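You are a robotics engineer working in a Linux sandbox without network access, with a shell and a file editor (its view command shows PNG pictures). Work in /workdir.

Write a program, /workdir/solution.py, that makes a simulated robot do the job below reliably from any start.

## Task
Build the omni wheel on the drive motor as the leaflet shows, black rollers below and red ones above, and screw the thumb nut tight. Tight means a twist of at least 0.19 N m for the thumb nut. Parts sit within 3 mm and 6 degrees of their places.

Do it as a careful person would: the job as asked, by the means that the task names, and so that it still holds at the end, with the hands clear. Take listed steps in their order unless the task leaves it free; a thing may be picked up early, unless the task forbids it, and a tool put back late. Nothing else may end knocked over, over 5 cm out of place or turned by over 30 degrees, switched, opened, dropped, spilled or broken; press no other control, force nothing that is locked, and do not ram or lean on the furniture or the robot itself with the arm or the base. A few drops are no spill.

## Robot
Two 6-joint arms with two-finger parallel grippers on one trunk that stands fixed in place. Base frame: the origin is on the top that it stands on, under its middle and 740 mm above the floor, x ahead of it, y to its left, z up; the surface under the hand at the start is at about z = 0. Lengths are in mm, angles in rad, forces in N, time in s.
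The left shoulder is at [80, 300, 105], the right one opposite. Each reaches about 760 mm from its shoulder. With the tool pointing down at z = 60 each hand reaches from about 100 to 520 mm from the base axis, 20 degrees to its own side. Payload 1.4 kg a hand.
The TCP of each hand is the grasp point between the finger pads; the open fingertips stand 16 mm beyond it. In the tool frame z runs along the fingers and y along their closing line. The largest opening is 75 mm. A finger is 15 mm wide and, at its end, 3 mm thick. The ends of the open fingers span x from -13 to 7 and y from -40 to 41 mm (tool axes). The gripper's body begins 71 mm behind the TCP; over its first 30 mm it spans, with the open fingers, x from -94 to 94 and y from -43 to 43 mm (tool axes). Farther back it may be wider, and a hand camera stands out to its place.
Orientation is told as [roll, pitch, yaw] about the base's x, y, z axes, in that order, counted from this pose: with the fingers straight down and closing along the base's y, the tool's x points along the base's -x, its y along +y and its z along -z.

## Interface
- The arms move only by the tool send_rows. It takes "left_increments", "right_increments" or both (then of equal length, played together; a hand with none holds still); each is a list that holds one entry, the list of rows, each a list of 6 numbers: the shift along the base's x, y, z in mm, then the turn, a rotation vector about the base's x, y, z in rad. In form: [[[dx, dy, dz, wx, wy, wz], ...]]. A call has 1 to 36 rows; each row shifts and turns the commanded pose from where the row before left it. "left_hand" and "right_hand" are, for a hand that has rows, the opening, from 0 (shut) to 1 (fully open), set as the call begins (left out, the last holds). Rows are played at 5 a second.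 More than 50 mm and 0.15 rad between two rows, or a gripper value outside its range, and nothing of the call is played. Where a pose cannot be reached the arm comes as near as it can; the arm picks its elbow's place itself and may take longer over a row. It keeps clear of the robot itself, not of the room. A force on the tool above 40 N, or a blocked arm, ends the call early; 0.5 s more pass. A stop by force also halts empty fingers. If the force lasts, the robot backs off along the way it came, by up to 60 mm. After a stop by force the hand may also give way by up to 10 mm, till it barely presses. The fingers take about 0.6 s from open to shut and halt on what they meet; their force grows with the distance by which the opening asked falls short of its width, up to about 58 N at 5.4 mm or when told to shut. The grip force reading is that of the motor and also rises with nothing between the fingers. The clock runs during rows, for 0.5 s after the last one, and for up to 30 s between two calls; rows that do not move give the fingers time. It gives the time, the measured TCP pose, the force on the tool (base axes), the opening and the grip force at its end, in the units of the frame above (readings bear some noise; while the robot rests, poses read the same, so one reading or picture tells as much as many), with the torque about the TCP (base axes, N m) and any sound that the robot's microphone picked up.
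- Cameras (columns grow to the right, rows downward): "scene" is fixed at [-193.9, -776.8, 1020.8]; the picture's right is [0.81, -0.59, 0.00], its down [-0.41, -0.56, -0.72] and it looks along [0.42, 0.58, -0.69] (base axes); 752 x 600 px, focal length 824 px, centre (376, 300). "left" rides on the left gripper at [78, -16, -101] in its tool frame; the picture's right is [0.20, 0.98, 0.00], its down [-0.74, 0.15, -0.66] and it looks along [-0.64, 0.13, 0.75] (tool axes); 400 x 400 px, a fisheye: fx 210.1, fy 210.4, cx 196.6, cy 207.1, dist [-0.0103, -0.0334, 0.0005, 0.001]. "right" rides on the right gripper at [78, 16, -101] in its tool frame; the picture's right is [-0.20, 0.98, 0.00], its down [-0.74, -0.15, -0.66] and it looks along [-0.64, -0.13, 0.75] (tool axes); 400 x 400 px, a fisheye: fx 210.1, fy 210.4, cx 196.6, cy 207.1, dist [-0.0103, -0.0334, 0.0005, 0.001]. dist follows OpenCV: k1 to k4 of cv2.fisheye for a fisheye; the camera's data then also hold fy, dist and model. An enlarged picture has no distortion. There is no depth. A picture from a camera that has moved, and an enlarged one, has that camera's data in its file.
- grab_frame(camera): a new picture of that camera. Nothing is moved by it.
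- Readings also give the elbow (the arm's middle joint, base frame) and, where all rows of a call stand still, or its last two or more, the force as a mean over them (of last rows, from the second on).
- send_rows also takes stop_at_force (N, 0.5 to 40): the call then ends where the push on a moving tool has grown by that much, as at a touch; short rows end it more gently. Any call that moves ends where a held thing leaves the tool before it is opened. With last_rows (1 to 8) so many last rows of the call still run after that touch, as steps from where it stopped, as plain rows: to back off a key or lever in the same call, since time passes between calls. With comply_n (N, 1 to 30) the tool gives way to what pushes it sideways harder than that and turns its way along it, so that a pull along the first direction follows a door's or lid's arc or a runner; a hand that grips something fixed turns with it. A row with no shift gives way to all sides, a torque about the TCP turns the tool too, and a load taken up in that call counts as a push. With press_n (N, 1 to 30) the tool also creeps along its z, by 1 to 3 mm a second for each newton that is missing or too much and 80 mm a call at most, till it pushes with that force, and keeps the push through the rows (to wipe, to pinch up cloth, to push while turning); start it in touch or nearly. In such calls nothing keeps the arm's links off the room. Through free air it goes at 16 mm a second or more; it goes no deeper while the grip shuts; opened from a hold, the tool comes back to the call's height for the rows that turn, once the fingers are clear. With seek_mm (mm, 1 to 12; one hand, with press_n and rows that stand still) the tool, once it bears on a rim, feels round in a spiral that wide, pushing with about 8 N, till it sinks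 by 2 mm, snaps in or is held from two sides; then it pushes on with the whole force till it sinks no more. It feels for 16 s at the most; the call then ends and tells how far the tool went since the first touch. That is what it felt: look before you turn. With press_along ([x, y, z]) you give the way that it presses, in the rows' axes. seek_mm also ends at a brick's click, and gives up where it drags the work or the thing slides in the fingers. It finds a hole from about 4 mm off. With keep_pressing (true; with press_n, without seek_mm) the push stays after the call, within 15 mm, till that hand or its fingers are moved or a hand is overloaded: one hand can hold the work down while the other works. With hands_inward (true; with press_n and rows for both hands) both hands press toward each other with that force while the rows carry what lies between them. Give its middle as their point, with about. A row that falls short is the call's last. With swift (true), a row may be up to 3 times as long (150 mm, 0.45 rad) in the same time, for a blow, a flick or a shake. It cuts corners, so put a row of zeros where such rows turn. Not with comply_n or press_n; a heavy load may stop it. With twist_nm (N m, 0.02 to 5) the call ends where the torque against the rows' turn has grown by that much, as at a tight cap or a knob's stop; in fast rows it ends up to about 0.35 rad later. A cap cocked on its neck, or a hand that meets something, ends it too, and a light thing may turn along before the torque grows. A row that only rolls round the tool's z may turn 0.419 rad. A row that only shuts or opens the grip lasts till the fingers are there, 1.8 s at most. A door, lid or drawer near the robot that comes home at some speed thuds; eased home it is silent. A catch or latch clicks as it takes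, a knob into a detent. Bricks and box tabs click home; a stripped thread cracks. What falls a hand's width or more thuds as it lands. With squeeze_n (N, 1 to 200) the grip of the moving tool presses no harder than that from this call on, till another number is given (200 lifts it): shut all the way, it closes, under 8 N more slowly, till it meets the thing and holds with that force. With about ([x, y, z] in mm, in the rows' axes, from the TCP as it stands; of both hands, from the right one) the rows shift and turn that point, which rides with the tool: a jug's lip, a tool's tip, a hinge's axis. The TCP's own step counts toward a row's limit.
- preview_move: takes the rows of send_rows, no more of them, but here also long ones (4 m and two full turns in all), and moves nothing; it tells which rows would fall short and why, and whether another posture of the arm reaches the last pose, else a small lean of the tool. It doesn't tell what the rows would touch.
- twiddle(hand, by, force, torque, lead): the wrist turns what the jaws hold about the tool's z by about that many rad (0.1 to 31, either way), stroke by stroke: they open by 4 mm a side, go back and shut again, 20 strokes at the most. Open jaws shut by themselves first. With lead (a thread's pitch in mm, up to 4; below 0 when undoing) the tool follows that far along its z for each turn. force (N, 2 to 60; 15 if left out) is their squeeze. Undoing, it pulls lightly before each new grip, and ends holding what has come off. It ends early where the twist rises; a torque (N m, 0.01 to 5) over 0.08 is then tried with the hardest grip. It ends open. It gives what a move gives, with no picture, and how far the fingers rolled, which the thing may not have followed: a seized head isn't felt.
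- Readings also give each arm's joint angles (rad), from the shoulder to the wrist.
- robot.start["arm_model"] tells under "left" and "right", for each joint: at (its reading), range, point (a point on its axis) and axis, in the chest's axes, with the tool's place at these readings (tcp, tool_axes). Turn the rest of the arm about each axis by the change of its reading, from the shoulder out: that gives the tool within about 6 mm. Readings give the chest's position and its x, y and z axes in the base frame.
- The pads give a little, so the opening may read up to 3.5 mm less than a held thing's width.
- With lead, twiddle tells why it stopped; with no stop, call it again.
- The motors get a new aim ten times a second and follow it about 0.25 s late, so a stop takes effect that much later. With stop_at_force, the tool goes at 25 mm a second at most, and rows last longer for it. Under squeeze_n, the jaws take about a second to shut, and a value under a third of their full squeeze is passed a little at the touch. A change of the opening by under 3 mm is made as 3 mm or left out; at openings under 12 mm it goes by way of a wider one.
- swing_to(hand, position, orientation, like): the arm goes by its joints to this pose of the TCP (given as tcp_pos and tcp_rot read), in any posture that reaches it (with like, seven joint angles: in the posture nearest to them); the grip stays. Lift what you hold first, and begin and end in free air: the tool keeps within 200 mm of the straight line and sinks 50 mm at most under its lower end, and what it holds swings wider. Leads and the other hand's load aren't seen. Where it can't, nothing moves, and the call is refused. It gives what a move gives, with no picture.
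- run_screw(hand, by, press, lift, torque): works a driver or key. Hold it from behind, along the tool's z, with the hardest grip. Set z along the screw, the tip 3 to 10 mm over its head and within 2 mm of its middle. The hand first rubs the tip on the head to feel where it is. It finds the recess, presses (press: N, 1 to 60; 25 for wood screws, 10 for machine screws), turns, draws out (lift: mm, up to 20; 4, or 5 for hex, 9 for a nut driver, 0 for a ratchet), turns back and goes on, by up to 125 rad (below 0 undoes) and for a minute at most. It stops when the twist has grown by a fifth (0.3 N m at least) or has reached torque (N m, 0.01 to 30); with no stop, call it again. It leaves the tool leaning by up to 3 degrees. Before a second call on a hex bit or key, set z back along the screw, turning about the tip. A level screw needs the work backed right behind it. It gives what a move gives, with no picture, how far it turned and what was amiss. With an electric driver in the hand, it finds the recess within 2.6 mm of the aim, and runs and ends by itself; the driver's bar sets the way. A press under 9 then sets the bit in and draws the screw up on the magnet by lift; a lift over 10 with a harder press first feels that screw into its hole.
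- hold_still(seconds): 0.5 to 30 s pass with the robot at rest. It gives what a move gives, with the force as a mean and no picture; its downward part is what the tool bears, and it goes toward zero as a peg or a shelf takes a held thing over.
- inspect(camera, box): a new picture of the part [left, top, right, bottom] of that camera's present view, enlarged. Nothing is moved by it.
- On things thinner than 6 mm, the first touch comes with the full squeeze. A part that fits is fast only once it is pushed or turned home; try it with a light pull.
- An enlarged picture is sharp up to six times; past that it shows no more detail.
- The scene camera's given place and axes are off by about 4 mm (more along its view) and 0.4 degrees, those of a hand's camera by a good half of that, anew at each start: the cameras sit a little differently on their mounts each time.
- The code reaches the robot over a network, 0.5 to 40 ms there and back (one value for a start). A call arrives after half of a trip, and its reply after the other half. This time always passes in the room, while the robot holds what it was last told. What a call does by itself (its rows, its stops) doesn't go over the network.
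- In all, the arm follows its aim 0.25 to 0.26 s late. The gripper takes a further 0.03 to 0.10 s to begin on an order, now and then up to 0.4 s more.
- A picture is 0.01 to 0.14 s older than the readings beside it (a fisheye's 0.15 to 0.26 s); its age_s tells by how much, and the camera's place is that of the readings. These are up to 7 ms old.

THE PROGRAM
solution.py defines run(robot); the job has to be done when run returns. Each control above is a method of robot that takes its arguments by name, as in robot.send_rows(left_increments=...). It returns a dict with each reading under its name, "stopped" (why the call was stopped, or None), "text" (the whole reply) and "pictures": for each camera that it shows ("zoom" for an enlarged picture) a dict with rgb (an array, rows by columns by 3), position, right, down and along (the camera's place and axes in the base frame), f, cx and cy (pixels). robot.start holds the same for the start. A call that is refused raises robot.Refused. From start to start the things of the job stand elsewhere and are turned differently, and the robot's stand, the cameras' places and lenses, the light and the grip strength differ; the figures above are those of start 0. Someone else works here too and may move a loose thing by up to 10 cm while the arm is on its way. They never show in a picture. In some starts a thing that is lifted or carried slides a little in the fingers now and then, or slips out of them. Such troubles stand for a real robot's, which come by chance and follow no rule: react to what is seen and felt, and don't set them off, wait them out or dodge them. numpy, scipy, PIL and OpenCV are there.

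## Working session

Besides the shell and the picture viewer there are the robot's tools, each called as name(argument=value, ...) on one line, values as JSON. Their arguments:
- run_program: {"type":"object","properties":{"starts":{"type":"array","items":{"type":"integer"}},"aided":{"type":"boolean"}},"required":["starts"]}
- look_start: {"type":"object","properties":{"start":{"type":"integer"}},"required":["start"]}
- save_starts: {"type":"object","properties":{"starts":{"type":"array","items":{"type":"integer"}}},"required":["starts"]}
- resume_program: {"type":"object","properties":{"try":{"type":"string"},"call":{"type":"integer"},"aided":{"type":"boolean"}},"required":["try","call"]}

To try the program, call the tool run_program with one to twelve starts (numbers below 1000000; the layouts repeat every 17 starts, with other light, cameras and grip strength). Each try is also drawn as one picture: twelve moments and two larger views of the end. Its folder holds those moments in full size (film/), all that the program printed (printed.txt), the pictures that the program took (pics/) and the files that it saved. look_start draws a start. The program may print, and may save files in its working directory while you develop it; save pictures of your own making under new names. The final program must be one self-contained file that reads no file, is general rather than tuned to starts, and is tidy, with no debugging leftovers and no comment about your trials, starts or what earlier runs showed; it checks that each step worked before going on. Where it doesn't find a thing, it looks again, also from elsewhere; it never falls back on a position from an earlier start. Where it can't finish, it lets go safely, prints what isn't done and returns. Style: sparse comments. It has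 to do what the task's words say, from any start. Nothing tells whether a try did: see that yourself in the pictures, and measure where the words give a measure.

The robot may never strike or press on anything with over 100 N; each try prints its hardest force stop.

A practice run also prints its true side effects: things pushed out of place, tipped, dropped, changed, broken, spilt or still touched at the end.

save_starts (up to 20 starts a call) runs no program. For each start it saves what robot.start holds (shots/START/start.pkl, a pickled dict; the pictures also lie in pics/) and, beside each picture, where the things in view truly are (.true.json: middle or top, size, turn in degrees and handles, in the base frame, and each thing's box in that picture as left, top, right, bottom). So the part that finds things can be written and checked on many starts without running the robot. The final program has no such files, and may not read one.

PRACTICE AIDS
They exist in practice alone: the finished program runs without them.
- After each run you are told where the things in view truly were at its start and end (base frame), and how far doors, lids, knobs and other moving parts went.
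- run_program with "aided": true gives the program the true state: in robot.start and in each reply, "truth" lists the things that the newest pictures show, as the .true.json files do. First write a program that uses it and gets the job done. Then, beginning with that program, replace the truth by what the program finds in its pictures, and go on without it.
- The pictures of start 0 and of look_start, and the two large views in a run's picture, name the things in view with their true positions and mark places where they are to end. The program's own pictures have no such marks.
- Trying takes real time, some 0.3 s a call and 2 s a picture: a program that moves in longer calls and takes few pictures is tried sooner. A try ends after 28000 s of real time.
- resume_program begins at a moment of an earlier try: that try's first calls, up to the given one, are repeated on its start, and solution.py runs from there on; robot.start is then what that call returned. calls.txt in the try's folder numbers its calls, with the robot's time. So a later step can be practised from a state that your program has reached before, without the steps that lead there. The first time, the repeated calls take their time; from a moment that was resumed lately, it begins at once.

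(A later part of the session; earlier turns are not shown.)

```bash
cd /workdir/runs; n=$(grep -n "^ADD yellow" 025_start112/log.txt | head -1 | cut -d: -f1); tail -n +$n 025_start112/log.txt | grep -v "^search\|^seat\|^  fit" | cut -c1-260 | head -90
```

```text
ADD yellow call 20 t 706.20 cpu 16.81
PLAN yellow 13.59 right pitch 50.00 [-5.4 -5.4 16.3] [  0.   0. 120.]
  mv left 32 0.00 None [-436.8, -457.9, 1414.2, 1485.2, 1570.5, -0.3] [-1056.5, -65.7, -177.2, -5.1, 11.0, -1.9] [-13.0, -8.5, -16.3, 6.6, 10.2, -12.3] [0.0, -0.3, 5.9, -0.5, -1.8, 0.0] [6.3, 15.6, 17.9, 14.6, 13.6, 15.3]
  mv right 32 0.00 54 [123.5, 1037.9, 623.1, 766.9, 987.2, -573.2] [219.8, 1374.7, -998.3, -510.4, 133.1, 220.3] [0.1, -47.4, 67.2, -38.1, 1.6, 1.9] [0.0, 1.2, -1.6, -1.2, -1.3, 0.8] [3.7, 12.5, 16.3, 15.7, 13.9, 12.7]
spot yellow 0.84 463 [ 4.7  2.2  3.8 -0.7 -2.3  1.9]
pick 20 [  5.6   2.  -38.4  -1.3   0.    1.9]
  mv right 15.00 0.00 None [127.3, 1050.7, 716.2, 670.5, 986.5, -615.8] [1.8, 33.0, 7.1, -26.3, -1.0, -22.3] [-3.5, -6.0, 8.8, 7.3, -1.1, 2.2] [0.0, -6.8, 6.4, -9.2, -0.9, 1.1] [3.6, 16.5, 20.3, 11.7, 13.5, 12.2]
pick 0 [  1.3   3.7 -19.4   0.1  -0.7   0.5]
  mv right 15.00 0.00 None [129.2, 1044.9, 806.8, 585.4, 983.6, -616.8] [5.4, 0.2, 81.8, -92.4, -1.8, -3.2] [-4.0, 3.4, -11.4, 19.4, 1.9, -3.6] [0.0, -9.2, 9.9, -6.2, -1.1, 1.4] [4.5, 17.7, 18.5, 13.1, 13.4, 12.8]
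pick 0 [ 0.2  3.6  0.8  0.  -0.3  0.3]
  mv right 30.00 0.00 None [125.2, 1050.9, 795.4, 593.8, 966.2, -601.2] [0.0, 2.6, 0.0, -11.0, -19.3, 19.2] [-0.6, -3.2, 2.8, -9.4, 13.4, -1.3] [0.0, -9.0, 5.3, 1.5, -0.6, 0.9] [5.7, 17.7, 20.8, 17.0, 13.8, 11.7]
pick 0 [-2.2  1.7 -1.7 -0.8  0.1  0.6]
  mv right 30.00 0.00 None [124.6, 1050.6, 798.3, 589.9, 968.7, -591.1] [0.0, 2.8, 0.0, 5.5, -10.9, 11.4] [0.2, 10.2, -16.6, 10.7, 3.4, -3.8] [0.0, -10.3, 5.3, -2.3, 2.7, 0.7] [5.7, 18.3, 20.8, 15.1, 17.2, 12.1]
pick 0 [-2.   1.1  1.6 -1.2 -1.   0.4]
  mv right 30.00 0.00 None [124.8, 1057.6, 781.6, 607.0, 964.7, -587.4] [0.0, -3.1, 0.0, 6.4, -7.5, 7.6] [-1.2, 1.5, -10.6, 11.6, 2.1, -2.8] [0.0, -6.2, 5.3, 2.0, 3.6, 0.1] [5.7, 16.3, 20.8, 13.0, 18.0, 13.3]
pick 0 [-1.9  1.5 -1.3 -1.5 -1.6 -0.3]
  mv right 30.00 0.00 None [123.5, 1061.2, 771.0, 623.5, 957.4, -580.6] [0.0, 2.2, 0.0, 4.9, -9.4, 9.5] [0.4, -1.8, -3.9, -0.1, 0.2, 0.1] [0.0, -5.6, 5.3, 6.6, 4.1, -0.3] [5.7, 16.6, 20.8, 10.7, 18.5, 14.1]
gap 0.00 42.70
SETBACK the yellow is not gripped
  mv right 10 0.00 None [122.6, 1058.9, 582.3, 766.6, 949.6, -577.6] [-0.6, -11.8, -56.9, 48.0, -2.3, 1.4] [-1.2, 1.5, -36.8, 10.0, -3.5, -2.5] [0.0, -6.3, 5.3, 6.6, 4.2, -0.3] [5.7, 17.0, 20.8, 10.7, 18.6, 14.1]
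  mv right 32 0.00 None [-436.0, -457.8, 1414.0, 1485.4, 1571.0, 0.3] [-311.7, -90.8, -255.5, 246.4, 779.9, 828.3] [15.8, -1.8, 11.5, -23.6, 3.8, 7.9] [0.0, -5.7, -2.7, 10.6, 3.3, -0.5] [5.7, 17.3, 16.8, 8.7, 17.7, 14.5]
doubts {'white': 0.0, 'black': 0.0, 'blue': 0.0, 'red': 0.0, 'yellow': -0.29, 'nut': -0.24, 'motor': 0.0}
SURVEY 1s motor [489.1  46.9] 11.75 ('leaflet', array([ 461., -384.,    0.]), -179) ('yellow', array([ 654., -134.,   11.]), 10) ('nut', array([ 533., -196.,    0.]), 0)
ADD yellow call 44 t 715.70 cpu 20.21
PLAN yellow 12.30 right pitch 50.00 [-5.4 -5.4 16.3] [  0.   0. 120.]
  mv right 32 0.00 54 [143.7, 1004.0, 674.4, 783.0, 972.3, -598.4] [1.2, 37.4, 21.6, -17.7, 4.5, -2.6] [3.0, 17.6, -17.5, 10.3, 15.9, 1.6] [0.0, -6.5, 1.9, 2.6, 4.3, 0.6] [10.4, 16.9, 19.1, 12.7, 16.8, 12.1]
spot yellow 0.84 462 [ 5.7  1.2  5.8 -0.3 -2.4  1.7]
pick 20 [  2.7   0.4 -24.3   0.2  -2.6   2.1]
  mv right 15.00 0.00 None [143.1, 988.2, 832.4, 627.7, 965.8, -637.1] [-3.6, -33.4, 175.4, -165.6, -22.5, -40.3] [-1.4, 32.2, -10.6, 12.9, -2.2, -5.6] [0.0, 0.6, -5.1, 6.8, 8.2, 0.9] [10.1, 13.4, 22.6, 14.7, 12.8, 12.6]
pick 0 [ 0.6  3.8 -2.5  0.1 -1.6 -0.2]
  mv right 30.00 0.00 None [141.7, 1029.1, 821.8, 627.4, 943.2, -623.5] [0.0, 8.7, 0.0, -13.3, -20.4, 19.3] [-2.9, -9.1, 6.0, -2.5, 1.3, -6.3] [0.0, 8.6, -9.3, 11.9, 7.7, 0.0] [9.7, 17.4, 24.7, 17.3, 12.2, 10.9]
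pick 0 [ 0.4  0.2 -4.4 -1.1 -1.6 -0.4]
  mv right 30.00 0.00 None [138.8, 1028.0, 827.8, 622.4, 943.4, -628.7] [0.0, 8.0, 0.0, -2.5, -1.1, 1.0] [-0.5, -5.7, 7.2, -13.2, -0.5, -0.9] [0.0, 4.9, -9.3, 10.9, 8.0, -0.9] [9.7, 19.2, 24.7, 16.8, 12.6, 12.8]
pick 0 [-1.   0.  -2.3 -1.3 -1.3 -0.5]
  mv right 30.00 0.00 None [138.3, 1025.5, 835.0, 613.6, 941.9, -628.7] [0.0, 3.2, 0.0, 4.4, -1.0, 1.0] [1.2, -2.3, -2.5, 5.8, 1.5, -0.8] [0.0, 2.7, -9.3, 5.7, 8.0, -1.0] [9.7, 20.3, 24.7, 14.2, 12.5, 12.9]
pick 0 [ 0.5  0.2 -1.5 -1.2 -1.8 -0.5]
gap 32.80 56.40
  mv right 15.00 0.00 None [140.6, 1031.9, 658.7, 782.4, 942.4, -628.2] [0.0, 12.6, -103.5, 90.9, 0.0, 0.0] [0.2, -11.3, 23.4, -15.4, -1.3, -1.7] [0.0, 1.7, -9.3, 8.0, 8.2, -1.0] [9.7, 20.8, 24.7, 13.0, 12.6, 12.9]
held [ 0.  -0.8  1.6  1.7  1.5 -0. ] 32.80
  mv right 22 0.00 None [593.9, 420.7, 1266.8, 547.0, 1245.4, -233.0] [-0.0, -0.7, 6.1, -5.4, -0.0, -0.0] [3.2, 21.7, 11.4, 10.0, -14.9, -4.3] [0.0, -2.8, -1.3, 1.8, 8.2, -1.0] [9.7, 23.1, 28.7, 16.1, 12.6, 12.9]
spot motor 0.66 290 [ 0.6  6.1  5.2  0.4 -1.7  0.6]
line 13 above 19.81 miss [2.6 4.6] turn [-0.1 -1.7 -0.8]
  mv right 30.00 0.00 None [597.1, 464.3, 1278.2, 529.5, 1224.9, -207.7] [0.0, 22.0, 0.0, -27.5, -5.6, 29.6] [-1.5, 4.7, -1.6, 2.9, 2.7, 0.7] [0.0, 0.0, 3.2, 5.8, 8.1, -1.1] [9.7, 23.6, 26.4, 18.1, 12.6, 12.9]
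line 13 above 10.70 miss [-0.4  0.3] turn [-1.3 -2.   0.5]
line 10 above 27.70 miss [-1.3 -0.3] turn [-0.2 -3.6  0.5]
  mv right 10 0.00 None [608.0, 457.6, 1363.5, 450.3, 1255.8, -234.9] [12.4, -11.4, 86.9, -82.1, 28.2, -27.8] [-0.7, 6.4, 5.4, -4.9, -12.3, 2.5] [0.0, 1.9, 3.2, 7.0, 8.8, -0.9] [9.7, 22.7, 26.4, 18.7, 13.3, 12.7]
line 10 above 5.15 miss [ 2.2 -0.4] turn [-0.4 -0.4 -0.5]
  mv right 30.00 0.00 None [607.3, 456.2, 1368.9, 439.1, 1252.9, -229.6] [0.0, -7.9, 0.0, -6.4, 9.3, 2.7] [-1.2, 5.8, 3.1, 2.7, -3.5, -0.2] [0.0, 4.5, 5.4, 5.0, 5.7, -0.6] [9.9, 23.9, 25.3, 17.7, 16.4, 13.5]
line 10 above 5.12 miss [1.1 0.3] turn [-0.3 -0.3 -0.1]
  mv right 30.00 0.00 None [606.1, 454.1, 1372.0, 436.8, 1251.3, -230.6] [0.0, -7.9, 0.0, -4.9, 1.9, -0.8] [2.2, 8.7, -3.3, -2.1, 2.1, 1.2] [0.0, 6.8, 5.4, 6.1, 4.8, -0.6] [9.9, 25.1, 25.3, 18.2, 17.3, 13.5]
line 10 above 7.19 miss [-0.8 -0.9] turn [-0.7  0.1 -0.2]
  mv right 30.00 0.00 None [608.3, 462.7, 1368.7, 440.4, 1256.0, -225.9] [0.0, 0.0, 0.0, 5.7, 2.6, 3.6] [0.8, -1.1, 2.8, 8.3, -1.9, -0.6] [0.0, 10.3, 5.4, 5.3, 5.4, -0.5] [9.9, 26.8, 25.3, 17.8, 16.8, 13.6]
line 10 above 4.80 miss [2.3 1.2] turn [-0.1 -0.6  0.2]
  mv right 30.00 0.00 None [609.1, 455.4, 1371.5, 436.6, 1254.1, -232.5] [0.0, -6.3, 0.0, -12.1, -0.0, -6.0] [-0.6, 6.2, -2.4, 5.5, -0.8, -2.4] [0.0, 10.3, 5.4, 8.6, 4.9, -0.6] [9.9, 26.8, 25.3, 16.1, 17.2, 13.8]
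line 10 above 6.31 miss [0.4 0.3] turn [-0.1  0.1 -0.3]
  mv right 7 0.01 None [608.5, 479.3, 1369.2, 442.1, 1253.2, -234.9] [0.0, 17.8, 0.0, 0.0, 0.0, 0.0] [-0.2, -10.0, -0.6, -1.9, -3.8, 0.2] [0.0, 12.8, 5.4, 10.8, 4.9, -1.0] [9.9, 28.1, 25.3, 17.2, 17.2, 13.1]
plate left 6.20 [-0.3  0.4  6.2  0.3 -0.2  0.4] read 148.50 [0.0, -0.9, -0.1]
plate left -0.08 [ 0.1  0.4 -0.1  0.2  0.2 -0. ] read 141.30 [-3.5, -2.4, 2.2]
  mv right 8 0.00 None [606.6, 483.4, 1267.3, 536.9, 1246.6, -222.2] [0.0, 1.9, -52.5, 50.5, 0.0, 0.0] [0.3, -0.3, -7.9, -16.1, -0.3, -0.7] [0.0, 12.8, 5.4, 10.8, 4.9, -1.0] [9.9, 28.1, 25.3, 17.2, 17.2, 13.1]
LIES yellow [ 0.2  0.1 -0.5 -0.2 -0.2 -0.4] 0.80 z 119.48 yaw 17.08
  mv right 15.00 0.00 None [606.9, 501.8, 1111.3, 650.3, 1246.2, -222.9] [0.0, 11.8, -78.1, 66.3, 0.0, 0.0] [-2.1, -14.3, 1.3, -4.9, -1.0, -0.4] [0.0, 12.6, 2.2, 4.4, 4.9, -1.0] [9.9, 28.1, 23.7, 20.5, 17.2, 13.1]
SETBACK stop
  mv right 10 0.00 None [605.2, 574.0, 786.6, 885.2, 1243.9, -224.4] [0.0, 54.0, -182.2, 128.2, 0.0, 0.0] [-0.8, -12.1, 13.1, -10.4, -0.7, -0.7] [0.0, 6.9, 2.8, 2.4, 4.9, -1.0] [9.9, 31.0, 24.0, 21.4, 17.2, 13.1]
  mv right 32 0.00 None [-436.0, -457.8, 1414.0, 1485.4, 1571.0, 0.3] [-1039.6, -1019.7, 614.7, 610.3, 327.5, 225.8] [-10.8, 3.0, -4.0, 12.1, -10.8, -7.1] [0.0, 2.1, 8.0, -1.8, 4.9, -1.0] [9.9, 33.4, 26.6, 23.5, 17.2, 13.1]
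  mv left 10 0.00 None [-457.7, -460.1, 1240.4, 1491.2, 1583.0, -11.2] [1.5, 2.0, -77.9, -4.1, 1.8, 0.3] [-8.5, 10.2, -1.9, 2.7, 0.0, 1.9] [0.0, -3.7, -0.6, 2.1, 0.8, -1.7] [2.8, 13.9, 14.6, 15.9, 11.0, 12.0]
  mv left 32 0.00 None [-436.8, -457.9, 1414.2, 1485.2, 1570.5, -0.3] [28.0, -7.7, 174.9, -8.1, -13.6, 8.0] [6.9, -1.1, -8.0, 8.2, 4.4, 11.2] [0.0, 0.4, -1.3, 3.2, 0.8, -1.7] [4.3, 11.9, 14.3, 16.4, 11.0, 12.0]
```

```bash
cd /workdir/dev; cat build.py; wc -l src/*.py
```

```text
"""build.py            final program (debug lines stripped)
build.py dbg [extra]  with exp/dbg.py logging (and extra files at the end)"""
import glob,sys,os,re
d=os.path.dirname(os.path.abspath(__file__))
src=''.join(open(f).read() for f in sorted(glob.glob(d+'/src/[a-z]_*.py')))
if len(sys.argv)==1: src=re.sub(r'(?m)^ *log\(.*\n','',src)
else: src+=''.join(open(f).read() for f in [d+'/exp/dbg.py']+sys.argv[2:])
open(d+'/../solution.py','w').write(src.rstrip()+'\n')
   85 src/a_base.py
  202 src/b_shapes.py
  329 src/c_fit.py
   62 src/d_kin.py
  233 src/e_robot.py
  150 src/f_plan.py
  179 src/g_survey.py
  461 src/h_work.py
   41 src/z_main.py
 1742 total
```

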